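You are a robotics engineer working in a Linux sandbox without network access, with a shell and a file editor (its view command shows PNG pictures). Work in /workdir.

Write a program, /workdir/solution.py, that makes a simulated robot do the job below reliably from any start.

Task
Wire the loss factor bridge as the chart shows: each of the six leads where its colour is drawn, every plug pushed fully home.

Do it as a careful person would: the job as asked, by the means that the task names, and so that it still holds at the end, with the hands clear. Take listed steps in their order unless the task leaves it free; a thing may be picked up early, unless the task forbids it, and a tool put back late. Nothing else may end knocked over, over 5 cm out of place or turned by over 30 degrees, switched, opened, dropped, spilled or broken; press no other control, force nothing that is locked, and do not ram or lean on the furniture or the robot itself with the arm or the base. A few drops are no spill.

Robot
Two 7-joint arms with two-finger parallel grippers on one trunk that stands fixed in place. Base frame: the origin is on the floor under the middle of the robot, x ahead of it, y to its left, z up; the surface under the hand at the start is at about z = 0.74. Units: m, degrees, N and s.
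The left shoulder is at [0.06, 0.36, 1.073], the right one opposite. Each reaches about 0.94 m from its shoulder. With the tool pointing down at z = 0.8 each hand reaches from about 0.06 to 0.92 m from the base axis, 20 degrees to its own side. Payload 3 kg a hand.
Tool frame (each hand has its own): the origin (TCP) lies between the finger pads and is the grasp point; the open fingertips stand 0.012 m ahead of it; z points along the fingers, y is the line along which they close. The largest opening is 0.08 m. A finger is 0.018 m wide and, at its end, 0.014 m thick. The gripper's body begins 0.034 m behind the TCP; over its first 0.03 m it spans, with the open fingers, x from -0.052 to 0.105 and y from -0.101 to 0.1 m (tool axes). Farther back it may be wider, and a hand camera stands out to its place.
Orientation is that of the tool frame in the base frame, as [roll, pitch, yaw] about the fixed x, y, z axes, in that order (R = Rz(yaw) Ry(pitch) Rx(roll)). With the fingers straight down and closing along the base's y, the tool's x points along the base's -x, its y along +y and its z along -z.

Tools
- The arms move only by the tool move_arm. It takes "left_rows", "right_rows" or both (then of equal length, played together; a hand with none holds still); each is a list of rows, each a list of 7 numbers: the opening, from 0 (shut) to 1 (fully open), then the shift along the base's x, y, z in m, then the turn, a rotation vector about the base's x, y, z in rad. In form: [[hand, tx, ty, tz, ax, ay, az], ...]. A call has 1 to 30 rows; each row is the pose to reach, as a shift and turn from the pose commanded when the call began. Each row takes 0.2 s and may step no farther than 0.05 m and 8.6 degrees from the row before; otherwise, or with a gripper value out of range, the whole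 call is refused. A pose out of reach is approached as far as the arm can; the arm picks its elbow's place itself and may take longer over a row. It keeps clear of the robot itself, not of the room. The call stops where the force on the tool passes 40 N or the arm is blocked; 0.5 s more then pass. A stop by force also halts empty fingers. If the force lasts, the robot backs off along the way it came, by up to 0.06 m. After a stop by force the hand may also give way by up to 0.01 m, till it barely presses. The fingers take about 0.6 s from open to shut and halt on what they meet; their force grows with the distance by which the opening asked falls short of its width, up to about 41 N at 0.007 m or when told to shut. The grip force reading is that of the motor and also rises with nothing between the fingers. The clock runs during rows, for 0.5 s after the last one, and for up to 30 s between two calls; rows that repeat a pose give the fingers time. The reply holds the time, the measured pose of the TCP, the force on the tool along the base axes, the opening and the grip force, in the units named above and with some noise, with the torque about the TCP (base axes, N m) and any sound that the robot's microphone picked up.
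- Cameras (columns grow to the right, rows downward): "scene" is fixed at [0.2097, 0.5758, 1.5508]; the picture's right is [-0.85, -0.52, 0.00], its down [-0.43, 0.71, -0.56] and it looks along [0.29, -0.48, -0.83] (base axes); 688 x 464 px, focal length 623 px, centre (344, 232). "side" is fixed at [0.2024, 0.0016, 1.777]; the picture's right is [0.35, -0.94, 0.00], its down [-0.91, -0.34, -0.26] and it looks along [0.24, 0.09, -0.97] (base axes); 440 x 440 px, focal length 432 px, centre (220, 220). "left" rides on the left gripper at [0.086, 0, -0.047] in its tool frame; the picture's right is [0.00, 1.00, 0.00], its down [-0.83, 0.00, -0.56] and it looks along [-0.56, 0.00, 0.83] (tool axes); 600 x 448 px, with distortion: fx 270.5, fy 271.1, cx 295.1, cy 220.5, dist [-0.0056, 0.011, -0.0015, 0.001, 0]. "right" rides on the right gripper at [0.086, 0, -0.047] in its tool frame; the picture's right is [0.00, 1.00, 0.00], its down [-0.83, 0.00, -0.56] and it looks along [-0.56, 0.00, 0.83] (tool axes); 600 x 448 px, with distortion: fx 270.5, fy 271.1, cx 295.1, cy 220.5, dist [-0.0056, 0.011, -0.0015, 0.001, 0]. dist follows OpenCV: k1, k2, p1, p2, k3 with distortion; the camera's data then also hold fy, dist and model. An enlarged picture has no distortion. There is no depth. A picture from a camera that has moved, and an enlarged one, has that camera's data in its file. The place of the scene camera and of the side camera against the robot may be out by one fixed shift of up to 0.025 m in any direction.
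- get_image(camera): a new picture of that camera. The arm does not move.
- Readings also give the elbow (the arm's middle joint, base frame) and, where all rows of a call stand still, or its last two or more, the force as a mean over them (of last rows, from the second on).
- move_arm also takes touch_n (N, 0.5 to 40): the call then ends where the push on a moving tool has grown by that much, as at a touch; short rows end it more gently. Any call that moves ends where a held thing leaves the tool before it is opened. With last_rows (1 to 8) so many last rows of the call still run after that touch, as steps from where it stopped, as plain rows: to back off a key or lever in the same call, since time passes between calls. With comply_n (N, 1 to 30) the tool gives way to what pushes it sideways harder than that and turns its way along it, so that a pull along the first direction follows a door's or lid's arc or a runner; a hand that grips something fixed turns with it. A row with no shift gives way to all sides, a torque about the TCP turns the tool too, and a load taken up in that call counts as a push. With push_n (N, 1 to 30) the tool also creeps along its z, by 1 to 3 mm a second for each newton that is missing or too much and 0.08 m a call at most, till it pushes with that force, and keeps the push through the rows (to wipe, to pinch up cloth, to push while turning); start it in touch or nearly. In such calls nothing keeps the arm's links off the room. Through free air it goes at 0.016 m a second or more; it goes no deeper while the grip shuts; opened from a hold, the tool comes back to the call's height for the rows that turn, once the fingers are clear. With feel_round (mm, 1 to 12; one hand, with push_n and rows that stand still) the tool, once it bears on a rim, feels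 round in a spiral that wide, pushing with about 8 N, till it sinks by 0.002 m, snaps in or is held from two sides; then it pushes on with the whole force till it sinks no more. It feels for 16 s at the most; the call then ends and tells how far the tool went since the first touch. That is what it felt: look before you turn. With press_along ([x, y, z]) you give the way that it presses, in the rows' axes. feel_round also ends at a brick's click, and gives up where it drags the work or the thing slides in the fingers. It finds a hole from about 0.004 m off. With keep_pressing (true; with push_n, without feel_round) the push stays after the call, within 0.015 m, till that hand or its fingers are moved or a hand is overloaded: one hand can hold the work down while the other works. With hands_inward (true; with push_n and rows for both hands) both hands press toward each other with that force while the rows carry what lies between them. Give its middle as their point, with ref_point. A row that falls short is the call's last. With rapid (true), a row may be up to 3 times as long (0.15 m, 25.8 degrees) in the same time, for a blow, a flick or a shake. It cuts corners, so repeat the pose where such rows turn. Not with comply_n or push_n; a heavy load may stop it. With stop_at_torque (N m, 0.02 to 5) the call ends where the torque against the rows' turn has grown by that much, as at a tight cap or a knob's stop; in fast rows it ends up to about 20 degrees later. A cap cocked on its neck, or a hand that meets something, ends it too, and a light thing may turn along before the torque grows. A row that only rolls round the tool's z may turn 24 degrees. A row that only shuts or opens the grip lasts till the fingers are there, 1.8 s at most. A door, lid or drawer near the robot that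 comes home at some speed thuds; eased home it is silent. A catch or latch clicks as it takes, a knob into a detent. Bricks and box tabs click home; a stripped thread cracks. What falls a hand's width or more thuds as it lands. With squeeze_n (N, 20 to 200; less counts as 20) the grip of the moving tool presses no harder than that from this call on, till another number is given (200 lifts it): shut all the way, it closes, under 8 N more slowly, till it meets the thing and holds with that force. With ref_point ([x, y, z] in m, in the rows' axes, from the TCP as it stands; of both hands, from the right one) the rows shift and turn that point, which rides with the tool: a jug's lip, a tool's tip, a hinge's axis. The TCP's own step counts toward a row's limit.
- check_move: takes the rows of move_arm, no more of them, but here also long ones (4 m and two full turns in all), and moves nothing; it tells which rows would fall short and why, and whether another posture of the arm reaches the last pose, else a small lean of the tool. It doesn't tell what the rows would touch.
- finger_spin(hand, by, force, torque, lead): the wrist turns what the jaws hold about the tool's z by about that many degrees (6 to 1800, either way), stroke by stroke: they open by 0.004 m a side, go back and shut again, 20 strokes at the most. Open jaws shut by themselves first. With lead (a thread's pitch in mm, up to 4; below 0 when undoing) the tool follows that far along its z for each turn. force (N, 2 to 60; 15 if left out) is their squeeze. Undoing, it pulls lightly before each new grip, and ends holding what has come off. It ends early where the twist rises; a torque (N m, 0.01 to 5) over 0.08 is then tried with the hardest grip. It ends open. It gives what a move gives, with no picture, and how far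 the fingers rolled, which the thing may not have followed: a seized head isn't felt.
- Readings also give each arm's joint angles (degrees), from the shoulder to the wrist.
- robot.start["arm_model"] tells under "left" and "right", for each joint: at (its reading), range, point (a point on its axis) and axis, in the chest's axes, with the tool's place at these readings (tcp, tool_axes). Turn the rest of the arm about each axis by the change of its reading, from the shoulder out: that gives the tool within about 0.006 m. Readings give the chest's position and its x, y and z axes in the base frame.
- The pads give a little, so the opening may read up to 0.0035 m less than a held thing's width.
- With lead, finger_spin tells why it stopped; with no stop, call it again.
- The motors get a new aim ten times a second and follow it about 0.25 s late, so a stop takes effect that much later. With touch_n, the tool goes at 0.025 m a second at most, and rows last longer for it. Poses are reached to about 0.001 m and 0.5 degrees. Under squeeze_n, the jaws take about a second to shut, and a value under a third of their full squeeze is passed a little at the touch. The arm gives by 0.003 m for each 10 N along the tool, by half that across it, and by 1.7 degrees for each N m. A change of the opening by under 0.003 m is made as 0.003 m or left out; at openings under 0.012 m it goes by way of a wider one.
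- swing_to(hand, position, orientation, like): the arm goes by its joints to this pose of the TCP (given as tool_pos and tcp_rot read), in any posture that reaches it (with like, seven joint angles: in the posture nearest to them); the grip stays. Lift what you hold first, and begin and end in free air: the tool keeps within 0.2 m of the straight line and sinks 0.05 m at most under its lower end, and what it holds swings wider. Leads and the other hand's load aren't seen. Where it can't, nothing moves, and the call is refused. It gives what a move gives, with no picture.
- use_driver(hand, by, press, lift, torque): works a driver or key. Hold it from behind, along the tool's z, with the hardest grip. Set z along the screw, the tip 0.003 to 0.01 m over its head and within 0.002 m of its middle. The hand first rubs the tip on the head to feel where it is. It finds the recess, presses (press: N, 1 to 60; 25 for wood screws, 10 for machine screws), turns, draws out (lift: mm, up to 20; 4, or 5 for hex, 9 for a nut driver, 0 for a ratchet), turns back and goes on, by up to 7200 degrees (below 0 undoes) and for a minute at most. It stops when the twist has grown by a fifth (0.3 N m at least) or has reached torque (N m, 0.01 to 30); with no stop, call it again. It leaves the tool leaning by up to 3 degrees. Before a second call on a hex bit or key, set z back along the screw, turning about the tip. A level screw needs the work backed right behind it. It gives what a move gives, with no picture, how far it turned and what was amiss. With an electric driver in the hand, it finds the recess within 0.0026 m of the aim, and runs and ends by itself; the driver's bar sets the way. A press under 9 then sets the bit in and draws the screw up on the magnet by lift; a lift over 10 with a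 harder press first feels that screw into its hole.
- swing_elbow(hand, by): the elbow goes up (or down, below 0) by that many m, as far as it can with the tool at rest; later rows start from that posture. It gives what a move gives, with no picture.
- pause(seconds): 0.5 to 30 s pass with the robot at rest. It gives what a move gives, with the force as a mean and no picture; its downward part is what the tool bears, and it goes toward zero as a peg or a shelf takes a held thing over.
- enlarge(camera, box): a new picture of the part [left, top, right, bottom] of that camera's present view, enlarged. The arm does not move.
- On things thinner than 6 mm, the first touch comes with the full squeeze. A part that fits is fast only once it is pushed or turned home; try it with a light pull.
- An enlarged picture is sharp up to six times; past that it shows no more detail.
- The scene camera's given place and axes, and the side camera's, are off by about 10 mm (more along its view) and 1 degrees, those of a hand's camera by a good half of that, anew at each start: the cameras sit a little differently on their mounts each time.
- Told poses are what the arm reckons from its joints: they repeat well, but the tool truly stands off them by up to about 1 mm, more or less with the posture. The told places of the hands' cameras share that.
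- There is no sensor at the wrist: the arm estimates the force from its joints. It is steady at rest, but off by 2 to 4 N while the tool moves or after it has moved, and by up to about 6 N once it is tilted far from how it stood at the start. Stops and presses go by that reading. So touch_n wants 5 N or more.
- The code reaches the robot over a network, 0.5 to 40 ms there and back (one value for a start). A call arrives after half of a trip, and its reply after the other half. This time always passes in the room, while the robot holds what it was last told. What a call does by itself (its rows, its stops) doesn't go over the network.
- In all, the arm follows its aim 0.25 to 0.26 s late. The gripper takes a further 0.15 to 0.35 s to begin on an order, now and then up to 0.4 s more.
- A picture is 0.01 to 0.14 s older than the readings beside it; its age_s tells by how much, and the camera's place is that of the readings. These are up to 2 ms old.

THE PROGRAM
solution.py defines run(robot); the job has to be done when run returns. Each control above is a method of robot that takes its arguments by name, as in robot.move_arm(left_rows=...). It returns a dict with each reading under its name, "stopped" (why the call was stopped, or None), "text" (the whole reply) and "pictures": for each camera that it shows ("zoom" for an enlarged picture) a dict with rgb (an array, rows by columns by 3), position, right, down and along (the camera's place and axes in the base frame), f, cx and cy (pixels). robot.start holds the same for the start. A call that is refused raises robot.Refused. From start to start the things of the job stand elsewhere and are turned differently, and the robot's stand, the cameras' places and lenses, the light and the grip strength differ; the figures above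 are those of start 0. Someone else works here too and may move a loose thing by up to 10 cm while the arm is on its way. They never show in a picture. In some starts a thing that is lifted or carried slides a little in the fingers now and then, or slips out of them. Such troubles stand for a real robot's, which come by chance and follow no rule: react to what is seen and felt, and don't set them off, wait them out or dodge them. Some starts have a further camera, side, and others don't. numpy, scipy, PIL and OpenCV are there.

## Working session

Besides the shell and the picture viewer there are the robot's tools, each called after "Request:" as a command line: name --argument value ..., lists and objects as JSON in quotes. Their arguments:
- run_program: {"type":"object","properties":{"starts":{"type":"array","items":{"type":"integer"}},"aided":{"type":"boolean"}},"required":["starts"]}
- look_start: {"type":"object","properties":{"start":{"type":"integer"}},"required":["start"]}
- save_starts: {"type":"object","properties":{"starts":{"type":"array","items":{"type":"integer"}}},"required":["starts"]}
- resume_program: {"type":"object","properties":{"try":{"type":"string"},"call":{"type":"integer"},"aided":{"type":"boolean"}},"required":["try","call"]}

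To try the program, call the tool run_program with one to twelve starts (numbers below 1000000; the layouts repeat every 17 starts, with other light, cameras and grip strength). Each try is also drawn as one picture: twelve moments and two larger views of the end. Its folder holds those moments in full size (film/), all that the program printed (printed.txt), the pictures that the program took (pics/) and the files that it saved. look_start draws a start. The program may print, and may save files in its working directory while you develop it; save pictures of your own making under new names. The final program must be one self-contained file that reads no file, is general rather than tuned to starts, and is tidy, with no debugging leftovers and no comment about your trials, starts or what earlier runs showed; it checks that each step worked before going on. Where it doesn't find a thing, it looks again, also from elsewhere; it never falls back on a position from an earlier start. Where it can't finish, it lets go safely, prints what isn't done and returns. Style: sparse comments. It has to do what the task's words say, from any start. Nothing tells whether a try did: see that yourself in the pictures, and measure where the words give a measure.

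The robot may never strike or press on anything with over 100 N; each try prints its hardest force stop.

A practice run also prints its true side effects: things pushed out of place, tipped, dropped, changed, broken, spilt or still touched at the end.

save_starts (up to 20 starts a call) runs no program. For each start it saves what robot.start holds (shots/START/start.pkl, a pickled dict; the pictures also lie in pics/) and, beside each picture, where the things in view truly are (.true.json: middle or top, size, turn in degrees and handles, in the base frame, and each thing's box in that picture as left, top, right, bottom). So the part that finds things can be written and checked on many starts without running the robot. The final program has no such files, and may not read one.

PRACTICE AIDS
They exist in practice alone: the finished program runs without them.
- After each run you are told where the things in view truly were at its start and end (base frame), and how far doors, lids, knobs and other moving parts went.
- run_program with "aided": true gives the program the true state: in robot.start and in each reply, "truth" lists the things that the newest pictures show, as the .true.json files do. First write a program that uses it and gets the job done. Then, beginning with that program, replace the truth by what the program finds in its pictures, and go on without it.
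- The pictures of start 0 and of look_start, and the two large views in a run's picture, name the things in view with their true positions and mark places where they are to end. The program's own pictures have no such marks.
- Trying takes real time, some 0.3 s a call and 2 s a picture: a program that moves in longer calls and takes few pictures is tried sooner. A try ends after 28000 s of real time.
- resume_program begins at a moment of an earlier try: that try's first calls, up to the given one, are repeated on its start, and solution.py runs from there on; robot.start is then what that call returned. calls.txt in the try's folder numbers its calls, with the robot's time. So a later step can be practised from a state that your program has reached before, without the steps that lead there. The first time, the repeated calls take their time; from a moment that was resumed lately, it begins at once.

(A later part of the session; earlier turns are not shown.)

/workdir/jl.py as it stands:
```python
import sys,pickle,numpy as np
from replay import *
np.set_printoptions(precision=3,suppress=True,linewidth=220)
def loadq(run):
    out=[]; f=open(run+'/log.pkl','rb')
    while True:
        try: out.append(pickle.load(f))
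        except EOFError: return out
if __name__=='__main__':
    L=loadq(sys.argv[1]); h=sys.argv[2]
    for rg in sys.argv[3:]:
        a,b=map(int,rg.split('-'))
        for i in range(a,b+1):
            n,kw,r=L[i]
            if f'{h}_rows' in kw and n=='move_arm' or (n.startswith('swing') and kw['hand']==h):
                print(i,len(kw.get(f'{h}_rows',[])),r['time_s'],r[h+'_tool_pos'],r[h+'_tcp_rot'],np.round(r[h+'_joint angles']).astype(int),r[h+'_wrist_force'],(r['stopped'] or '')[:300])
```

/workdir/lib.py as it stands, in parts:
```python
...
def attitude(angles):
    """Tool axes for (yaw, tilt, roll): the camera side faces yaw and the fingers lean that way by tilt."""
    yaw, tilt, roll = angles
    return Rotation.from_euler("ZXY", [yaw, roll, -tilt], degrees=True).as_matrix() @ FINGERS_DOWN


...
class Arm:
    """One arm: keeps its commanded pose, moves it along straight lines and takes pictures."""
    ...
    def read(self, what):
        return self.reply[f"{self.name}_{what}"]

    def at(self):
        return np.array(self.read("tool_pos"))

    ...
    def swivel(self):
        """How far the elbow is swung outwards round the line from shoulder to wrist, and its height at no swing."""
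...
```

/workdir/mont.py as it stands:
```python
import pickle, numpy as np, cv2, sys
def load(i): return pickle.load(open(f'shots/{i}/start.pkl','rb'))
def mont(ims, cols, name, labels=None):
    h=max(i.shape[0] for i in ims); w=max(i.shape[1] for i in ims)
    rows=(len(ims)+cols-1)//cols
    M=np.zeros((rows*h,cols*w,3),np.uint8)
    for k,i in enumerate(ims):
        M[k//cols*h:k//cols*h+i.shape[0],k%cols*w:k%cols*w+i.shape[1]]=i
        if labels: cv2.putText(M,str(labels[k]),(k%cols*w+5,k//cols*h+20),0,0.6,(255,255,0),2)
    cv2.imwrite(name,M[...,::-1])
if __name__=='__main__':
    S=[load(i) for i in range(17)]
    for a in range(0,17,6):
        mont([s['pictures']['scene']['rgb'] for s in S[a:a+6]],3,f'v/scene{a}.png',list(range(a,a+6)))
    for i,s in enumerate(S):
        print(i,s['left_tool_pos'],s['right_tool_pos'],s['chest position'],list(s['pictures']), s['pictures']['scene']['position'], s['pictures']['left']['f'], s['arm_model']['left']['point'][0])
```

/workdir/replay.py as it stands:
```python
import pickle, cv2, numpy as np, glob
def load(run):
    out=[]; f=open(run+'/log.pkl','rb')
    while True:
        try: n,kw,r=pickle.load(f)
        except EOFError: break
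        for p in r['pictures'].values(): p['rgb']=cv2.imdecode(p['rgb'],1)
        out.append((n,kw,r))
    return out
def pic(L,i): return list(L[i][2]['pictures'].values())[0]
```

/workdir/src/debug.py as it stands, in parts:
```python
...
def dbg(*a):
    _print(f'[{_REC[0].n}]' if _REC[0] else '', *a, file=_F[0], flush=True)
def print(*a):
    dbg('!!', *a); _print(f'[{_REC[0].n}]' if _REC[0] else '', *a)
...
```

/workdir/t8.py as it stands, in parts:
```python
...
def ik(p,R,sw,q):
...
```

```bash
cd /workdir; for s in 0 13 14; do echo == $s; grep -E "PLUG|SHIFT|victim|search|!!|stopped|check|REFUSED|no direct|real" runs/011_start$s/dbg.txt | grep -v "touch" | cut -c1-150; done; ls runs/011_start0 runs/011_start0/film
```

```text
== 0
[50] SHIFT 9 yellow [-0.091  0.385] -15 -> [-0.145  0.42 ] left
[67] SHIFT 11 yellow [-0.106  0.32 ] -15 -> [-0.16   0.345] left
[83]    victim 2 now 4.80 best 1.43
[85]    check left left hand would fall short: row 9 (row 9: joint 5 at its end (1 is at the shoulder); short by 0.041 m and 0.0 degrees; another post
[91]    victim 2 now 4.98 best 1.29
[93]    check left left hand would fall short: row 9 (row 9: the arm would meet the robot's body; short by 0.055 m and 0.0 degrees; another posture of
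[95] SHIFT 2 black [-0.114  0.102] 0 -> [-0.28  0.3 ] right
[104]     move_arm stopped: stopped in row 5 (right hand): the force on the tool changed by as much as was asked; the commanded pose now lies on the r
[113] PLUG red [-0.077  0.21 ] 20 -> 0 left
[128]     move_arm stopped: stopped in row 5 (left hand): the force on the tool changed by as much as was asked; the commanded pose now lies on the ro
[152] PLUG red [-0.052  0.148] -5 -> 3 left
[167]     move_arm stopped: stopped in row 7 (left hand): the force on the tool changed by as much as was asked; the commanded pose now lies on the ro
[185]    victim 5 now 1.46 best -0.26
[188] SHIFT 5 green [-0.129 -0.053] 15 -> [-0.175 -0.06 ] right
[210] PLUG black [-0.12   0.036] -10 -> 6 left
[225]     move_arm stopped: stopped in row 7 (left hand): the force on the tool changed by as much as was asked; the commanded pose now lies on the ro
[244] PLUG green [-0.174 -0.06 ] 0 -> 5 left
[283] PLUG black [-0.269  0.284] 95 -> 2 left
[315] PLUG green [-0.111 -0.12 ] -35 -> 8 right
[347] PLUG red [-0.105 -0.188] 20 -> 4 right
[362]     move_arm stopped: stopped in row 7 (right hand): the force on the tool changed by as much as was asked; the commanded pose now lies on the r
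[389] PLUG red [-0.083 -0.25 ] -55 -> 10 right
[424] SHIFT 1 blue [-0.023 -0.354] 15 -> [-0.115 -0.06 ] right
[445] PLUG blue [-0.057 -0.366] -40 -> 7 right
[460]     move_arm stopped: stopped in row 6 (right hand): the force on the tool changed by as much as was asked; the commanded pose now lies on the r
[480] PLUG blue [-0.102 -0.059] -20 -> 1 left
[519] SHIFT 11 yellow [-0.161  0.346] 5 -> [-0.28  0.03] left
[536] search 0 [('yellow', [-0.21, 0.34], 1.6), ('yellow', [-0.28, 0.03], 1.47), ('yellow', [-0.29, 0.27], 1.12), ('yellow', [-0.33, 0.06], 1.1), ('ye
[549] search 1 [('yellow', [-0.28, 0.03], 1.61), ('yellow', [-0.21, 0.34], 1.54), ('yellow', [-0.33, 0.07], 1.15), ('yellow', [-0.29, 0.27], 1.12), ('
[561] search 2 [('yellow', [-0.21, 0.34], 1.58), ('yellow', [-0.26, 0.29], 1.14), ('yellow', [-0.28, 0.03], 1.4), ('yellow', [-0.33, 0.07], 1.15), ('y
[574] SHIFT 9 yellow [-0.211  0.337] 45 -> [-0.265  0.09 ] left
[587] search 0 [('yellow', [-0.28, 0.03], 1.56), ('yellow', [-0.32, 0.25], 1.16), ('yellow', [-0.25, 0.3], 1.14), ('yellow', [-0.29, 0.27], 1.11), ('y
[602]    check right right hand would fall short: row 7, 8, 9 (row 7: joint 3, 5 at its end (1 is at the shoulder); short by 0.013 m and 1.0 degrees; 
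[604]    check left left hand would fall short: row 2, 3, 4, 5, 6, 7 (row 2: the arm would meet the robot's body; short by 0.331 m and 35.0 degrees; a
[605] SHIFT 11 yellow [-0.28   0.031] -30 -> [-0.175 -0.285] right
[627] PLUG yellow [-0.283  0.064] 75 -> 9 right
[661] PLUG yellow [-0.165 -0.301] -40 -> 11 right
[728] !! filled [0, 1, 2, 3, 4, 5, 6, 7, 8, 9, 10, 11]
[728] real 1792 sim 1141.5
== 13
[47] search 0 [('blue', [-0.17, -0.35], 1.65), ('blue', [-0.15, -0.29], 1.63), ('red', [-0.04, -0.23], 1.57), ('red', [-0.06, -0.16], 1.53), ('green',
[60] search 1 [('red', [-0.06, 0.24], 1.61), ('yellow', [-0.17, 0.34], 1.57), ('red', [-0.1, 0.18], 1.54), ('yellow', [-0.18, 0.28], 1.51), ('yellow',
[72] search 2 [('blue', [-0.15, -0.29], 1.65), ('blue', [-0.17, -0.35], 1.63), ('red', [-0.05, -0.23], 1.6), ('green', [-0.1, -0.11], 1.6), ('red', [-
[85]    check left left hand would fall short: row 2, 3, 4, 5, 6, 7, 8, 9 (row 2: the arm would meet the robot's body; short by 0.209 m and 20.0 degre
[86]    check left left hand would fall short: row 2, 3, 4, 5, 6, 7, 8, 9 (row 2: the arm would meet the robot's body; short by 0.209 m and 19.0 degre
[87] SHIFT 9 yellow [-0.172  0.337] -15 -> [-0.175  0.42 ] left
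[101] search 0 [('yellow', [-0.18, 0.28], 1.62), ('red', [-0.1, 0.18], 1.64), ('red', [-0.06, 0.24], 1.61), ('green', [-0.12, -0.05], 1.5), ('black', 
[114] search 1 [('blue', [-0.17, -0.35], 1.65), ('blue', [-0.15, -0.29], 1.63), ('red', [-0.05, -0.23], 1.57), ('red', [-0.06, -0.16], 1.53), ('green'
[126] search 2 [('yellow', [-0.18, 0.42], 1.6), ('red', [-0.06, 0.24], 1.52), ('yellow', [-0.18, 0.28], 1.42), ('yellow', [-0.27, 0.3], 1.27), ('yello
[139]    check left left hand would fall short: row 2, 3, 4, 5, 6, 7, 8, 9 (row 2: the arm would meet the robot's body; short by 0.102 m and 19.0 degr
[140] SHIFT 11 yellow [-0.181  0.276] -15 -> [-0.16  0.36] left
[153] search 0 [('blue', [-0.17, -0.35], 1.64), ('blue', [-0.15, -0.29], 1.59), ('red', [-0.06, 0.24], 1.65), ('red', [-0.1, 0.18], 1.62), ('yellow', 
[166] search 1 [('blue', [-0.17, -0.35], 1.65), ('blue', [-0.15, -0.29], 1.63), ('red', [-0.05, -0.23], 1.57), ('red', [-0.06, -0.16], 1.51), ('green'
[178] search 2 [('yellow', [-0.18, 0.42], 1.59), ('yellow', [-0.16, 0.36], 1.55), ('red', [-0.06, 0.24], 1.54), ('yellow', [-0.27, 0.35], 1.24), ('yel
[190]    check right right hand would fall short: row 2, 3, 4, 5, 6, 7, 8, 9 (row 2: the arm would meet the robot's body; short by 0.162 m and 28.0 de
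[192] SHIFT 7 blue [-0.174 -0.348] -25 -> [-0.175 -0.39 ] left
[205] search 0 [('blue', [-0.15, -0.29], 1.62), ('red', [-0.06, 0.24], 1.64), ('red', [-0.1, 0.18], 1.61), ('yellow', [-0.16, 0.36], 1.59), ('yellow',
[218] search 1 [('blue', [-0.18, -0.39], 1.65), ('blue', [-0.15, -0.29], 1.59), ('red', [-0.05, -0.23], 1.58), ('red', [-0.06, -0.16], 1.53), ('green'
[230] search 2 [('yellow', [-0.18, 0.42], 1.59), ('yellow', [-0.16, 0.36], 1.54), ('red', [-0.06, 0.24], 1.52), ('yellow', [-0.27, 0.35], 1.24), ('yel
[242]    check right right hand would fall short: row 2, 3, 4, 5, 6, 7, 8, 9 (row 2: the arm would meet the robot's body; short by 0.212 m and 29.0 de
[244] SHIFT 1 blue [-0.145 -0.289] -25 -> [-0.19  -0.315] left
[257] search 0 [('blue', [-0.17, -0.39], 1.65), ('red', [-0.06, 0.24], 1.64), ('red', [-0.1, 0.18], 1.62), ('yellow', [-0.16, 0.36], 1.56), ('yellow',
[271] search 1 [('blue', [-0.17, -0.32], 1.65), ('blue', [-0.18, -0.39], 1.64), ('red', [-0.06, -0.23], 1.59), ('red', [-0.06, -0.16], 1.53), ('green'
[283] search 2 [('yellow', [-0.18, 0.42], 1.61), ('yellow', [-0.16, 0.36], 1.55), ('red', [-0.06, 0.24], 1.54), ('yellow', [-0.27, 0.35], 1.23), ('yel
[296] PLUG red [-0.062  0.236] -30 -> 0 left
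[311]     move_arm stopped: stopped in row 7 (left hand): the force on the tool changed by as much as was asked; the commanded pose now lies on the ro
[324] search 0 [('red', [-0.1, 0.18], 1.63), ('blue', [-0.18, -0.39], 1.65), ('blue', [-0.17, -0.32], 1.61), ('yellow', [-0.16, 0.36], 1.58), ('yellow
[336] search 1 [('blue', [-0.17, -0.32], 1.65), ('blue', [-0.18, -0.39], 1.64), ('red', [-0.06, -0.23], 1.58), ('red', [-0.06, -0.16], 1.54), ('green'
[348] search 2 [('yellow', [-0.18, 0.42], 1.6), ('yellow', [-0.16, 0.36], 1.55), ('red', [-0.1, 0.18], 1.44), ('red', [-0.23, 0.35], 1.14), ('red', [-
[359]    victim 3 now 10.01 best 4.90
[361]    check left left hand would fall short: row 7, 8, 9 (row 7: the arm would meet the robot's body; short by 0.019 m and 2.0 degrees; no clear po
[362] SHIFT 3 red [-0.099  0.182] -20 -> [-0.28   0.225] left
[375] search 0 [('blue', [-0.18, -0.39], 1.65), ('blue', [-0.17, -0.32], 1.6), ('yellow', [-0.16, 0.36], 1.58), ('yellow', [-0.18, 0.42], 1.52), ('bla
[389] search 1 [('blue', [-0.17, -0.32], 1.65), ('blue', [-0.18, -0.39], 1.64), ('red', [-0.06, -0.23], 1.57), ('red', [-0.06, -0.16], 1.55), ('green'
[401] search 2 [('yellow', [-0.18, 0.42], 1.6), ('yellow', [-0.16, 0.36], 1.55), ('yellow', [-0.27, 0.36], 1.3), ('yellow', [-0.23, 0.36], 1.12), ('re
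[414] PLUG black [-0.056  0.122] -10 -> 2 left
[440] search 0 [('blue', [-0.18, -0.39], 1.65), ('blue', [-0.17, -0.32], 1.61), ('yellow', [-0.16, 0.36], 1.6), ('red', [-0.27, 0.16], 1.53), ('yellow
[452] search 1 [('blue', [-0.17, -0.32], 1.65), ('blue', [-0.18, -0.39], 1.64), ('red', [-0.06, -0.23], 1.58), ('red', [-0.06, -0.16], 1.54), ('green'
[464] search 2 [('yellow', [-0.18, 0.42], 1.59), ('yellow', [-0.16, 0.36], 1.55), ('yellow', [-0.28, 0.36], 1.28), ('yellow', [-0.24, 0.36], 1.1), ('r
[475]    victim 5 now 4.62 best 0.33
[477] SHIFT 5 green [-0.115 -0.048] 15 -> [-0.28  -0.045] left
[490] search 0 [('blue', [-0.18, -0.39], 1.65), ('blue', [-0.17, -0.32], 1.61), ('yellow', [-0.16, 0.36], 1.58), ('red', [-0.26, 0.17], 1.52), ('yello
[503] search 1 [('blue', [-0.17, -0.32], 1.65), ('blue', [-0.18, -0.39], 1.64), ('red', [-0.06, -0.23], 1.58), ('red', [-0.06, -0.16], 1.54), ('green'
[515] search 2 [('yellow', [-0.18, 0.42], 1.58), ('yellow', [-0.16, 0.36], 1.55), ('yellow', [-0.28, 0.36], 1.28), ('yellow', [-0.23, 0.36], 1.1), ('r
[528] PLUG black [-0.05   0.051] -5 -> 6 left
[543]     move_arm stopped: stopped in row 5 (left hand): the force on the tool changed by as much as was asked; the commanded pose now lies on the ro
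[557] search 0 [('blue', [-0.18, -0.39], 1.65), ('blue', [-0.17, -0.32], 1.61), ('yellow', [-0.16, 0.36], 1.59), ('red', [-0.26, 0.17], 1.52), ('yello
[570] search 1 [('blue', [-0.17, -0.32], 1.65), ('blue', [-0.18, -0.39], 1.64), ('red', [-0.06, -0.23], 1.57), ('red', [-0.06, -0.16], 1.54), ('green'
[582] search 2 [('yellow', [-0.18, 0.42], 1.61), ('yellow', [-0.16, 0.36], 1.55), ('yellow', [-0.27, 0.36], 1.23), ('yellow', [-0.23, 0.36], 1.14), ('
[595]    check left left hand would fall short: row 2, 3, 4, 5, 6, 7, 8, 9, 10 (row 2: the arm would meet the robot's body; short by 0.021 m and 5.0 d
[596] PLUG red [-0.259  0.144] -50 -> 3 right
[625] search 0 [('blue', [-0.18, -0.39], 1.64), ('blue', [-0.17, -0.32], 1.6), ('yellow', [-0.16, 0.36], 1.58), ('yellow', [-0.18, 0.42], 1.51), ('yel
[636] search 1 [('yellow', [-0.16, 0.36], 1.61), ('yellow', [-0.18, 0.42], 1.57), ('yellow', [-0.32, 0.34], 1.13), ('green', [-0.26, 0.0], 1.61), ('gr
[648] search 2 [('blue', [-0.17, -0.32], 1.64), ('blue', [-0.18, -0.39], 1.62), ('red', [-0.06, -0.23], 1.61), ('green', [-0.1, -0.11], 1.6), ('red', 
[661]    check left left hand would fall short: row 2, 3, 4, 5, 6, 7, 8, 9 (row 2: the arm would meet the robot's body; short by 0.252 m and 52.0 degr
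[663]    check right right hand would fall short: row 4, 5, 6, 8, 9, 10, 11 (row 4: joint 3, 5 at its end (1 is at the shoulder); short by 0.012 m and
[664] SHIFT 5 green [-0.264  0.001] 50 -> [-0.235  0.   ] left
[677] search 0 [('yellow', [-0.16, 0.36], 1.49), ('yellow', [-0.18, 0.42], 1.4), ('yellow', [-0.32, 0.34], 1.15), ('yellow', [-0.28, 0.41], 1.13), ('y
[693] PLUG green [-0.229  0.007] 35 -> 5 left
[708]     move_arm stopped: stopped in row 6 (left hand): the force on the tool changed by as much as was asked; the commanded pose now lies on the ro
[728] PLUG green [-0.098 -0.114] -15 -> 8 left
[758] PLUG red [-0.059 -0.162] 15 -> 4 left
[794] SHIFT 7 blue [-0.212 -0.328] -70 -> [-0.175 -0.39 ] right
[818] SHIFT 1 blue [-0.131 -0.175] -60 -> [-0.16  -0.315] right
[838] search 0 [('blue', [-0.13, -0.34], 1.54), ('blue', [-0.18, -0.38], 1.53), ('red', [-0.23, -0.27], 1.08), ('yellow', [-0.16, 0.36], 1.42), ('yell
[851] search 1 [('blue', [-0.18, -0.38], 1.62), ('blue', [-0.13, -0.34], 1.61), ('red', [-0.23, -0.27], 1.57), ('yellow', [-0.16, 0.36], 1.42), ('yell
[863] search 2 [('yellow', [-0.18, 0.42], 1.58), ('yellow', [-0.16, 0.36], 1.56), ('blue', [-0.18, -0.38], 1.6), ('blue', [-0.13, -0.34], 1.59), ('red
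[875] PLUG red [-0.233 -0.273] -100 -> 10 right
[915] SHIFT 1 blue [-0.133 -0.337] -35 -> [-0.265  0.045] right
[936] PLUG blue [-0.247 -0.275] -50 -> 7 right
[969]    check left left hand would fall short: row 9, 10, 11, 12 (row 9: joint 1, 3, 5 at its end (1 is at the shoulder); short by 0.036 m and 12.0 d
[970]    check left left hand would fall short: row 9, 10, 11 (row 9: joint 5 at its end (1 is at the shoulder); short by 0.015 m and 7.0 degrees; ano
[973]    check right right hand would fall short: row 9 (row 9: the arm would meet the other arm; short by 0.01 m and 5.0 degrees; another posture of 
[974] SHIFT 1 blue [-0.258  0.065] 80 -> [-0.16   0.225] left
[992] search 0 [('blue', [-0.15, 0.22], 1.6), ('yellow', [-0.16, 0.36], 1.52), ('yellow', [-0.18, 0.42], 1.46), ('yellow', [-0.32, 0.34], 1.13), ('yel
[1006] PLUG blue [-0.152  0.221] 60 -> 1 left
[1013] !! the left arm did not get through: None
[1023] search 0 [('yellow', [-0.16, 0.36], 1.56), ('yellow', [-0.18, 0.42], 1.5), ('blue', [-0.11, 0.26], 1.35), ('yellow', [-0.31, 0.35], 1.15), ('ye
[1037] PLUG blue [-0.109  0.266] 50 -> 1 left
[1069]    check left left hand would fall short: row 2, 3, 4, 5, 6, 7, 8, 9 (row 2: the arm would meet the robot's body; short by 0.086 m and 11.0 deg
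[1074]    check left left hand would fall short: row 2, 3, 4, 5, 6, 7, 8, 9 (row 2: the arm would meet the robot's body; short by 0.103 m and 14.0 deg
[1076] SHIFT 11 yellow [-0.16   0.361] -5 -> [-0.28  0.03] left
[1092] search 0 [('yellow', [-0.28, 0.03], 1.42), ('yellow', [-0.33, 0.06], 1.16), ('yellow', [-0.27, 0.3], 1.09), ('yellow', [-0.3, 0.27], 1.05), ('y
[1105] search 1 [('yellow', [-0.28, 0.03], 1.57), ('yellow', [-0.33, 0.06], 1.2), ('yellow', [-0.32, 0.26], 1.15), ('yellow', [-0.24, 0.32], 1.09), ('
[1117] search 2 [('yellow', [-0.22, 0.35], 1.49), ('yellow', [-0.26, 0.3], 1.13), ('yellow', [-0.28, 0.29], 1.18), ('yellow', [-0.28, 0.03], 1.57), ('
[1130]    check left left hand would fall short: row 2, 3 (row 2: the arm would meet the robot's body; short by 0.09 m and 10.0 degrees; another postu
[1131] SHIFT 9 yellow [-0.224  0.347] 45 -> [-0.265  0.09 ] left
[1144] search 0 [('yellow', [-0.3, 0.27], 1.06), ('yellow', [-0.26, 0.31], 0.98), ('yellow', [-0.28, 0.03], 1.57), ('yellow', [-0.33, 0.06], 1.2), ('y
[1157] search 1 [('yellow', [-0.28, 0.03], 1.58), ('yellow', [-0.27, 0.09], 1.58), ('yellow', [-0.32, 0.09], 1.14), ('yellow', [-0.33, 0.05], 1.03)]
[1169] search 2 [('yellow', [-0.28, 0.09], 1.48), ('yellow', [-0.28, 0.03], 1.58), ('yellow', [-0.32, 0.09], 1.14), ('yellow', [-0.33, 0.05], 1.03)]
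[1181]    check right right hand would fall short: row 2, 3, 4, 5, 6, 7, 8, 9, 10 (row 2: the arm would meet the robot's body; short by 0.505 m and 28
[1183]    check left left hand would fall short: row 2, 3, 4, 5, 6, 7 (row 2: the arm would meet the robot's body; short by 0.275 m and 31.0 degrees; 
[1184] SHIFT 11 yellow [-0.282  0.03 ] -25 -> [-0.175 -0.285] right
[1197] search 0 [('yellow', [-0.27, 0.09], 1.59), ('yellow', [-0.32, 0.09], 1.14), ('yellow', [-0.33, 0.05], 1.03), ('yellow', [-0.18, -0.29], 1.5)]
[1210] search 1 [('yellow', [-0.28, 0.07], 1.44), ('yellow', [-0.3, 0.01], 1.05), ('yellow', [-0.31, -0.02], 0.98), ('yellow', [-0.17, -0.28], 1.46), 
[1222] search 2 [('yellow', [-0.17, -0.28], 1.59), ('yellow', [-0.24, -0.24], 1.02), ('yellow', [-0.29, 0.05], 1.53), ('yellow', [-0.3, -0.0], 1.21), 
[1235]    check left left hand would fall short: row 2, 3, 4, 5, 6, 7, 8 (row 2: the arm would meet the robot's body; short by 0.101 m and 38.0 degree
[1237] PLUG yellow [-0.284  0.067] 75 -> 9 right
[1264] search 0 [('yellow', [-0.3, -0.01], 1.13), ('yellow', [-0.33, -0.07], 1.14), ('yellow', [-0.17, -0.28], 1.55), ('yellow', [-0.27, -0.22], 1.05)
[1276] search 1 [('yellow', [-0.19, -0.11], 1.18), ('yellow', [-0.2, -0.1], 1.17), ('yellow', [-0.23, -0.09], 0.91), ('yellow', [-0.15, -0.3], 1.46), 
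[1288] search 2 [('yellow', [-0.15, -0.3], 1.59), ('yellow', [-0.18, -0.11], 1.22), ('yellow', [-0.07, -0.14], 1.14), ('yellow', [-0.16, -0.13], 1.14)
[1302] PLUG yellow [-0.154 -0.295] -40 -> 11 right
[1317]     move_arm stopped: stopped in row 5 (right hand): the force on the tool changed by as much as was asked; the commanded pose now lies on the 
[1370] !! filled [0, 1, 2, 3, 4, 5, 6, 7, 8, 9, 10, 11]
[1370] real 3047 sim 2219.0
== 14
[50] SHIFT 9 yellow [-0.143  0.347] -35 -> [-0.175  0.42 ] left
[67] SHIFT 11 yellow [-0.177  0.29 ] -30 -> [-0.175  0.345] left
[84] PLUG red [-0.119  0.215] -30 -> 0 left
[116] PLUG red [-0.15   0.157] -30 -> 3 left
[147] PLUG black [-0.063  0.069] 15 -> 2 left
[162]     move_arm stopped: stopped in row 5 (left hand): the force on the tool changed by as much as was asked; the commanded pose now lies on the ro
[183] PLUG green [-0.054 -0.107] 5 -> 8 right
[219] PLUG green [-0.061 -0.042] 5 -> 5 left
[234]     move_arm stopped: stopped in row 5 (left hand): the force on the tool changed by as much as was asked; the commanded pose now lies on the ro
[252] PLUG black [-0.046  0.004] -20 -> 6 left
[256]     move_arm stopped: stopped in row 5 (left hand): the force on the tool changed by as much as was asked; the commanded pose now lies on the ro
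[256] !! the fingers could not come down round the black plug
[262] PLUG black [-0.046  0.004] -20 -> 6 left
[266]     move_arm stopped: stopped in row 5 (left hand): the force on the tool changed by as much as was asked; the commanded pose now lies on the ro
[266] !! the fingers could not come down round the black plug
[272] PLUG black [-0.045  0.003] -20 -> 6 left
[276]     move_arm stopped: stopped in row 5 (left hand): the force on the tool changed by as much as was asked; the commanded pose now lies on the ro
[276] !! the fingers could not come down round the black plug
[282] PLUG black [-0.046  0.004] -20 -> 6 left
[286]     move_arm stopped: stopped in row 6 (left hand): the force on the tool changed by as much as was asked; the commanded pose now lies on the ro
[286] !! the fingers could not come down round the black plug
[292] PLUG black [-0.046  0.004] -20 -> 6 left
[296]     move_arm stopped: stopped in row 5 (left hand): the force on the tool changed by as much as was asked; the commanded pose now lies on the ro
[296] !! the fingers could not come down round the black plug
[302] PLUG black [-0.045  0.003] -20 -> 6 left
[306]     move_arm stopped: stopped in row 5 (left hand): the force on the tool changed by as much as was asked; the commanded pose now lies on the ro
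[306] !! the fingers could not come down round the black plug
[309] !! filled [0, 2, 3, 5, 8]
[309] real 589 sim 420.9
runs/011_start0:
calls.txt
dbg.txt
film
film.png
log.pkl
pics
printed.txt
solution.py

runs/011_start0/film:
00_0s.png
01_38s.png
02_75s.png
03_119s.png
04_187s.png
05_266s.png
06_335s.png
07_467s.png
08_660s.png
09_818s.png
10_977s.png
11_1141s.png
```

```bash
cd /workdir && grep -h seated runs/011_start0/dbg.txt | tail -12 | cut -c1-70; grep -h -E "swivel|swung" runs/011_start13/dbg.txt | sed -n '10,24p' | cut -c1-90; sed -n '/^\[252\]/,/^\[257\]/p' runs/011_start14/dbg.txt | cut -c1-140; python3 jl.py runs/011_start14 left 255-256 | cut -c1-170; python3 - <<'E'
import sys
from jl import *
from mont import mont
ims=[];lab=[]
for run,calls in (('runs/011_start14',(254,)),('runs/011_start13',(37,38,39,40,41,42,43,44,45,46,47,22,23,24,25))):
    L=loadq(run)
    for i in calls:
        if L[i][0]=='enlarge' and (i==254 or L[i][1]['box']==[70,0,530,345]) and (i==254 or L[i][1]['camera']=='left'):
            ims.append(cv2.imdecode(L[i][2]['pictures']['zoom']['rgb'],1)); lab.append(i)
im=cv2.imread('runs/011_start0/film/11_1141s.png')[...,::-1]; ims.append(cv2.resize(im,(600,int(600*im.shape[0]/im.shape[1])))); lab.append('end0')
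mont(ims,len(ims) if len(ims)<4 else 2,'v/a.png',lab); print(lab)
E
```

```text
[692]    seated 0 [-0.5 -0.7  0.3] agree 1.00
[695]    seated 1 [ 0.  -0.8  0.2] agree 1.00
[698]    seated 2 [-1.1 -0.3  0. ] agree 0.98
[701]    seated 3 [-0.3 -0.4  0.2] agree 1.00
[704]    seated 4 [ 0.4 -0.2  0.3] agree 1.00
[707]    seated 5 [ 0.1 -0.3  0.2] agree 1.00
[711]    seated 6 [ 1.7 -0.8  0.6] agree 0.96
[715]    seated 7 [ 1.7 -1.   0.7] agree 1.00
[718]    seated 8 [ 0.6 -1.4  0.6] agree 1.00
[721]    seated 9 [ 0.6 -1.3  0.7] agree 0.99
[724]    seated 10 [ 1.  -1.5  0.7] agree 1.00
[727]    seated 11 [-0.3 -1.8  0.7] agree 0.99
[54]    swivel left 67 [-128   66  110  146  -76   67 -131]
[55]    swung to 56
[57]    swivel left 40 [-108   46  124  160  -68   48 -113]
[58]    swung to 56
[60]    swivel left 77 [-133   79  108  159  -80   66 -150]
[61]    swung to 56
[63]    swivel left 56 [-131   56  104  149  -68   47 -160]
[65]    swivel left 37 [-112   40  119  155  -65   41 -124]
[66]    swung to 55
[69]    swivel right 70 [-127   69  109  145  -77   69 -131]
[70]    swung to 56
[72]    swivel right 35 [ -96   37  116  150  -66   44 -112]
[73]    swung to 54
[75]    swivel right 48 [-130   62  131  172  -65   52 -127]
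[78]    swivel left 69 [-127   68  110  145  -77   68 -131]
[252] PLUG black [-0.046  0.004] -20 -> 6 left
[254]    fit [0.631 0.019 0.748] yaw -20.9 pitch -1.3 agree 1.00 0.92 score 1.62
[254]    grip 0 35 0 -0.002 0.0022 cost 0.24
[256]     move_arm stopped: stopped in row 5 (left hand): the force on the tool changed by as much as was asked; the commanded pose now lies
[256] !! the fingers could not come down round the black plug
[258] plan 0.00 [(6, 0.06), (4, 0.0), (10, 0.0)]
[259]    swivel left 57 [ -34   63   70  115 -110   45 -106]
[261] plan -0.00 [(6, 0.06), (4, 0.0), (10, 0.0)]
[261]    swivel left 54 [-37  53  84 119 -82  64 -96]
[262] PLUG black [-0.046  0.004] -20 -> 6 left
[264]    fit [0.631 0.02  0.748] yaw -20.8 pitch -0.3 agree 1.00 1.00 score 1.62
[264]    grip 0 35 0 -0.002 0.0022 cost 0.24
[266]     move_arm stopped: stopped in row 5 (left hand): the force on the tool changed by as much as was asked; the commanded pose now lies
[266] !! the fingers could not come down round the black plug
[268] plan -0.00 [(6, 0.06), (4, 0.0), (10, 0.0)]
[269]    swivel left 56 [ -33   62   69  115 -110   45 -104]
[271] plan -0.01 [(6, 0.05), (4, 0.0), (10, 0.0)]
[271]    swivel left 53 [-37  53  84 119 -82  64 -96]
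[272] PLUG black [-0.045  0.003] -20 -> 6 left
[274]    fit [0.631 0.02  0.748] yaw -20.8 pitch -0.6 agree 1.00 1.00 score 1.61
[274]    grip 0 35 0 -0.002 0.0022 cost 0.24
[276]     move_arm stopped: stopped in row 5 (left hand): the force on the tool changed by as much as was asked; the commanded pose now lies
[276] !! the fingers could not come down round the black plug
[278] plan -0.00 [(6, 0.06), (4, 0.0), (10, 0.0)]
[279]    swivel left 55 [ -33   61   69  115 -109   44 -105]
[281] plan -0.00 [(6, 0.06), (4, 0.0), (10, 0.0)]
[281]    swivel left 52 [-36  52  84 119 -81  64 -97]
[282] PLUG black [-0.046  0.004] -20 -> 6 left
[284]    fit [0.631 0.019 0.748] yaw -20.8 pitch -1.7 agree 1.00 0.92 score 1.62
[284]    grip 0 35 0 -0.002 0.0022 cost 0.24
[286]     move_arm stopped: stopped in row 6 (left hand): the force on the tool changed by as much as was asked; the commanded pose now lies
[286] !! the fingers could not come down round the black plug
[288] plan -0.00 [(6, 0.06), (4, 0.0), (10, 0.0)]
[289]    swivel left 53 [ -32   60   68  115 -108   43 -104]
[291] plan -0.00 [(6, 0.06), (4, 0.0), (10, 0.0)]
[291]    swivel left 50 [-36  50  83 119 -79  62 -97]
[292] PLUG black [-0.046  0.004] -20 -> 6 left
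[294]    fit [0.631 0.019 0.748] yaw -20.8 pitch -0.5 agree 1.00 1.00 score 1.61
[294]    grip 0 35 0 -0.002 0.0022 cost 0.24
[296]     move_arm stopped: stopped in row 5 (left hand): the force on the tool changed by as much as was asked; the commanded pose now lies
[296] !! the fingers could not come down round the black plug
[298] plan 0.00 [(6, 0.06), (4, 0.0), (10, 0.0)]
[299]    swivel left 52 [ -32   59   67  115 -108   42 -104]
[301] plan -0.01 [(6, 0.05), (4, 0.0), (10, 0.0)]
[301]    swivel left 49 [-36  49  82 120 -80  61 -96]
[302] PLUG black [-0.045  0.003] -20 -> 6 left
[304]    fit [0.631 0.02  0.748] yaw -20.8 pitch -0.3 agree 1.00 1.00 score 1.62
[304]    grip 0 35 0 -0.002 0.0022 cost 0.24
[306]     move_arm stopped: stopped in row 5 (left hand): the force on the tool changed by as much as was asked; the commanded pose now lies
[306] !! the fingers could not come down round the black plug
[309] !! filled [0, 2, 3, 5, 8]
[309] real 589 sim 420.9
255 4 354.4 [0.6287, 0.0205, 0.7796] [-179.9, -34.9, -20.6] [ -29   72   62  110 -123   44  -99] [1.6, 1.8, -1.3] 
256 6 355.9 [0.6291, 0.0195, 0.7697] [-179.7, -34.8, -21.2] [ -28   73   61  109 -123   43  -99] [0.3, 0.9, 4.7] stopped in row 5 (left hand): the force on the tool chang
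[254, 23, 'end0']
```

View /workdir/v/a.png

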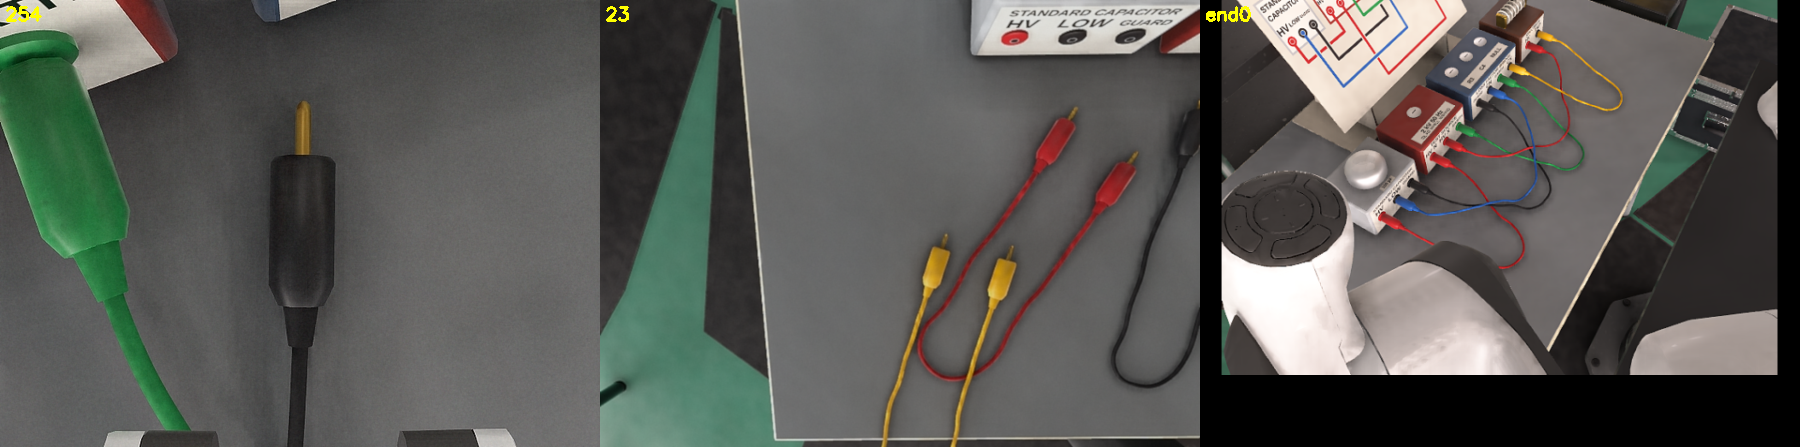

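```bash
cd /workdir && python3 jl.py runs/011_start13 left 1003-1004 1007-1014 | cut -c1-135; python3 - <<'E'
from jl import *
L=loadq('runs/011_start13')
print(L[1013][2]['text'][-330:])
for i in (85,661,969,973): print(i,L[i][2]['text'][:420])
import re,glob
for f in sorted(glob.glob('runs/011_*/dbg.txt')):
    t=open(f).read()
    print(f,'gaps',re.findall(r'gap (0\.\d+)',t)); print(' held',[ (a,b,c) for a,b,c in re.findall(r'held: along (\S+) across \S+ up (\S+) yaw \S+ pitch (\S+)',t)])
E
```

```text
1007 13 1633.2 [0.452, 0.2974, 0.8199] [-179.8, -34.8, 60.2] [-99 -21 117 154 -58  18 -44] [0.3, -1.6, 2.2] 
1009 4 1634.8 [0.4729, 0.3313, 0.7817] [-179.9, -35.2, 62.3] [-110  -34  122  150  -56    8  -42] [-1.3, -2.5, 2.6] 
1010 6 1636.6 [0.4739, 0.3313, 0.7599] [179.7, -35.0, 62.5] [-111  -40  125  148  -56    3  -40] [-0.2, -1.1, 0.8] 
1011 3 1637.9 [0.4739, 0.3313, 0.7599] [179.7, -35.0, 62.5] [-111  -40  125  148  -56    3  -40] [-0.1, -1.2, 0.6] 
1013 14 1644.1 [0.4955, 0.3883, 0.8253] [-179.3, -35.0, 13.5] [-164  -15  160  142 -164   10   -4] [-0.9, -1.9, 1.1] 
1014 5 1645.1 [0.4914, 0.3781, 0.8301] [-178.7, -34.8, 11.0] [-162  -13  160  143 -164   10   -6] [0.2, -1.6, 0.8] 
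, 0.0]
right_finger_gap: 0.0256
right_grasp_force: 0.1
right_joint angles: [-132.7, 54.5, 110.8, 146.0, -68.1, 56.7, -134.7]
right_elbow: [-0.0459, -0.5888, 1.281]
left joints allow a turn about the tool's z of: [200.0, -120.0]
chest position: [0.0, -0.0001, 1.0729]
chest axes: [[1.0, 0.0, 0.0], [0.0, 1.0, 0.0], [0.0, 0.0, 1.0]]
85 left hand would fall short: row 2, 3, 4, 5, 6, 7, 8, 9 (row 2: the arm would meet the robot's body; short by 0.209 m and 20.0 degrees; another posture of the arm reaches the last pose)
661 left hand would fall short: row 2, 3, 4, 5, 6, 7, 8, 9 (row 2: the arm would meet the robot's body; short by 0.252 m and 52.0 degrees; another posture of the arm reaches the last pose)
969 left hand would fall short: row 9, 10, 11, 12 (row 9: joint 1, 3, 5 at its end (1 is at the shoulder); short by 0.036 m and 12.0 degrees; another posture of the arm reaches the last pose)
973 right hand would fall short: row 9 (row 9: the arm would meet the other arm; short by 0.01 m and 5.0 degrees; another posture of the arm reaches the last pose)
runs/011_start0/dbg.txt gaps ['0.0146', '0.0146', '0.0146', '0.0146', '0.0146', '0.0146', '0.0146', '0.0146', '0.0146', '0.0146', '0.0146', '0.0146', '0.0146', '0.0148', '0.0146', '0.0146', '0.0146', '0.0146', '0.0146', '0.0146']
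 held [('-0.8', '-0.8', '0.4'), ('0.1', '-0.9', '-0.3'), ('0.5', '-0.6', '0.1'), ('-0.4', '-0.4', '-0.2'), ('-0.2', '0.1', '6.3'), ('0.7', '-0.7', '0.2'), ('0.6', '-1.2', '-0.4'), ('1.7', '0.1', '-0.1'), ('1.5', '-0.8', '0.2'), ('2.2', '-1.0', '-5.2'), ('-0.4', '-1.3', '0.7'), ('1.1', '-0.3', '0.8')]
runs/011_start13/dbg.txt gaps ['0.0148', '0.0148', '0.0148', '0.0148', '0.0148', '0.0148', '0.0148', '0.0148', '0.0148', '0.0148', '0.0148', '0.0148', '0.0148', '0.0148', '0.0148', '0.0148', '0.0148', '0.0148', '0.0148', '0.0148', '0.0148', '0.0148', '0.0148', '0.0148', '0.0148', '0.0148', '0.0148']
 held [('-0.1', '-1.2', '0.2'), ('-0.1', '-1.3', '-0.2'), ('-0.0', '0.1', '0.1'), ('0.8', '-0.9', '-0.8'), ('0.1', '-0.8', '-0.5'), ('0.2', '-0.4', '0.1'), ('0.7', '-0.8', '-0.2'), ('-0.2', '-1.0', '-0.5'), ('1.0', '-0.5', '0.3'), ('0.4', '-1.0', '-8.5'), ('-0.5', '-1.8', '0.4'), ('1.1', '-1.3', '0.6')]
runs/011_start14/dbg.txt gaps ['0.015', '0.015', '0.015', '0.015', '0.015', '0.015', '0.015']
 held [('-1.2', '-0.9', '0.0'), ('0.7', '-1.1', '-0.2'), ('0.2', '0.3', '0.1'), ('0.1', '-1.2', '0.2'), ('0.5', '-1.1', '-0.0')]
```

```bash
cd /workdir && cat > sw.py <<'E'
import sys, lib as S
from jl import *
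class R: pass
def swivels(run):
    L=loadq(run); r=R(); r.start=L[0][2]
    for p in r.start['pictures'].values(): p['rgb']=None
    A={h:S.Arm(r,h) for h in S.SIDE}; out=[]
    for i,(n,kw,rep) in enumerate(L):
        for h,a in A.items():
            if (n=='move_arm' and h+'_rows' in kw) or (n.startswith('swing') and kw['hand']==h):
                a.reply=rep; out.append((i,h,n,round(a.swivel()[0]),a.at(),np.round(rep[h+'_joint angles']).astype(int)))
    return out
if __name__=='__main__':
    o=swivels(sys.argv[1])
    if len(sys.argv)>2:
        a,b=map(int,sys.argv[2].split('-'))
        for x in o:
            if a<=x[0]<=b: print(*x)
    else:
        print([ (i,h[0],s) for i,h,n,s,p,q in o if i>45 and (s<30 or s>85)])
E
python3 sw.py runs/011_start13 1000-1008; python3 sw.py runs/011_start13 | cut -c1-900; python3 sw.py runs/011_start0 | cut -c1-600
```

```text
1001 left move_arm 70 [0.48  0.561 1.03 ] [-127   69  110  145  -77   69 -131]
1002 right move_arm 40 [ 0.437 -0.254  1.   ] [-113   47  125  161  -67   47 -116]
1004 right move_arm 54 [ 0.48 -0.56  1.03] [-133   54  111  146  -68   57 -135]
1005 left swing_elbow 56 [0.48 0.56 1.03] [-132   56  111  146  -69   57 -135]
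1007 left move_arm -19 [0.452 0.297 0.82 ] [-99 -21 117 154 -58  18 -44]
[(76, 'r', 16), (88, 'l', -5), (89, 'l', -26), (91, 'l', -27), (92, 'l', -28), (93, 'l', -28), (95, 'l', -30), (96, 'l', -34), (97, 'l', -38), (98, 'l', -38), (99, 'l', -37), (100, 'l', -37), (101, 'l', -35), (102, 'l', -23), (141, 'l', 5), (143, 'l', 1), (144, 'l', -1), (145, 'l', -1), (147, 'l', 6), (148, 'l', 1), (149, 'l', 0), (150, 'l', 0), (151, 'l', 6), (152, 'l', 6), (153, 'l', 9), (154, 'l', 29), (159, 'l', 29), (193, 'l', -21), (195, 'l', -21), (196, 'l', -23), (197, 'l', -24), (199, 'l', -25), (200, 'l', -27), (201, 'l', -28), (202, 'l', -28), (203, 'l', -26), (204, 'l', -26), (205, 'l', -23), (206, 'l', 6), (211, 'l', 29), (245, 'l', -26), (247, 'l', -25), (248, 'l', -27), (249, 'l', -28), (251, 'l', -20), (252, 'l', -24), (253, 'l', -25), (254, 'l', -25), (255, 'l', -21), (256, 'l', -21), (257, 'l', -19), (258, 'l', -19), (332, 'l', 29), (369, 'l', 0), (370, 'l', 9), (371, '
[(96, 'r', -27), (98, 'r', -28), (99, 'r', -30), (100, 'r', -30), (102, 'r', -26), (103, 'r', -27), (104, 'r', -28), (105, 'r', -28), (106, 'r', -26), (107, 'r', -26), (108, 'r', -25), (110, 'l', 26), (149, 'l', 20), (205, 'r', 86), (211, 'l', -12), (213, 'l', -12), (214, 'l', -11), (215, 'l', -11), (217, 'l', -22), (218, 'l', -21), (220, 'l', -21), (223, 'l', -20), (224, 'l', -20), (225, 'l', -19), (226, 'l', -19), (227, 'l', -19), (228, 'l', -19), (229, 'l', -18), (230, 'l', -18), (231, 'l', -18), (232, 'l', -18), (233, 'l', -19), (234, 'l', -16), (235, 'l', -17), (237, 'l', -17), (238, 'l',
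```

```bash
cd /workdir && sed -n '1,/^q0=/p' t8.py > t11.py && cat >> t11.py <<'E'
for tilt in (35,10):
  print('tilt',tilt)
  for x in (0.34,0.45,0.6,0.72):
    o=[]
    for y in (0.56,0.36,0.2,0.0,-0.15,-0.27):
        p=np.r_[x,y,0.78]
        qa,P=ik(p,S.attitude((20,tilt,0)),np.radians(55),q0)
        if qa is None: o.append('      none          '); continue
        ends=[]
        for sg in (-1,1):
            q=qa; yaw=20; why=0
            while abs(yaw)<260:
                m=np.degrees(np.minimum(q-k.lo,k.hi-q))
                if m.min()<6: why=m.argmin()+1; break
                q,_=ik(p,S.attitude((yaw+sg*5,tilt,0)),np.radians(55),q)
                if q is None: break
                yaw+=sg*5
            ends+= [yaw,why]
        o.append('%4d(j%d)..%3d(j%d) '%tuple(ends)+'%3d'%np.degrees(qa[3]))
    print(x,' | '.join(o))
E
python3 t11.py | tail -10
```

```text
tilt 35
0.34  -25(j7)..260(j0) 159 |   20(j4).. 20(j4) 175 |   10(j4)..250(j7) 166 | -110(j7)..230(j7) 139 | -115(j7)..225(j7) 112 | -115(j7).. 75(j0)  84
0.45  -35(j7)..260(j0) 146 |  -60(j7)..260(j0) 158 |  -85(j7)..260(j0) 152 | -100(j7)..245(j7) 128 | -105(j7)..240(j7) 102 | -100(j7).. 55(j5)  72
0.6  -35(j7)..260(j0) 125 |  -55(j7)..260(j0) 133 |  -70(j7)..260(j0) 128 |  -85(j7)..255(j7) 108 |  -85(j7).. 65(j0)  80 |       none          
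0.72  -30(j7)..160(j0) 103 |  -50(j7)..260(j0) 110 |  -60(j7)..140(j0) 105 |  -70(j7).. 75(j0)  84 |  -70(j7).. 25(j0)  44 |       none          
tilt 10
0.34  -40(j7)..260(j0) 158 |   20(j4).. 20(j4) 168 | -105(j7)..220(j7) 161 | -125(j7)..200(j7) 137 | -125(j7)..200(j7) 113 | -120(j7)..205(j7)  87
0.45  -45(j7)..260(j0) 143 |  -75(j7)..250(j7) 151 |  -95(j7)..230(j7) 145 | -110(j7)..215(j7) 125 | -110(j7)..215(j7) 101 | -110(j7)..220(j7)  72
0.6  -45(j7)..260(j0) 119 |  -65(j7)..260(j0) 125 |  -80(j7)..245(j7) 120 |  -90(j7)..235(j7) 101 |  -95(j7)..235(j7)  74 |       none          
0.72  -40(j7)..260(j0)  94 |  -60(j7)..260(j0) 101 |  -70(j7)..255(j7)  96 |  -75(j7)..250(j7)  73 |       none           |       none          
```

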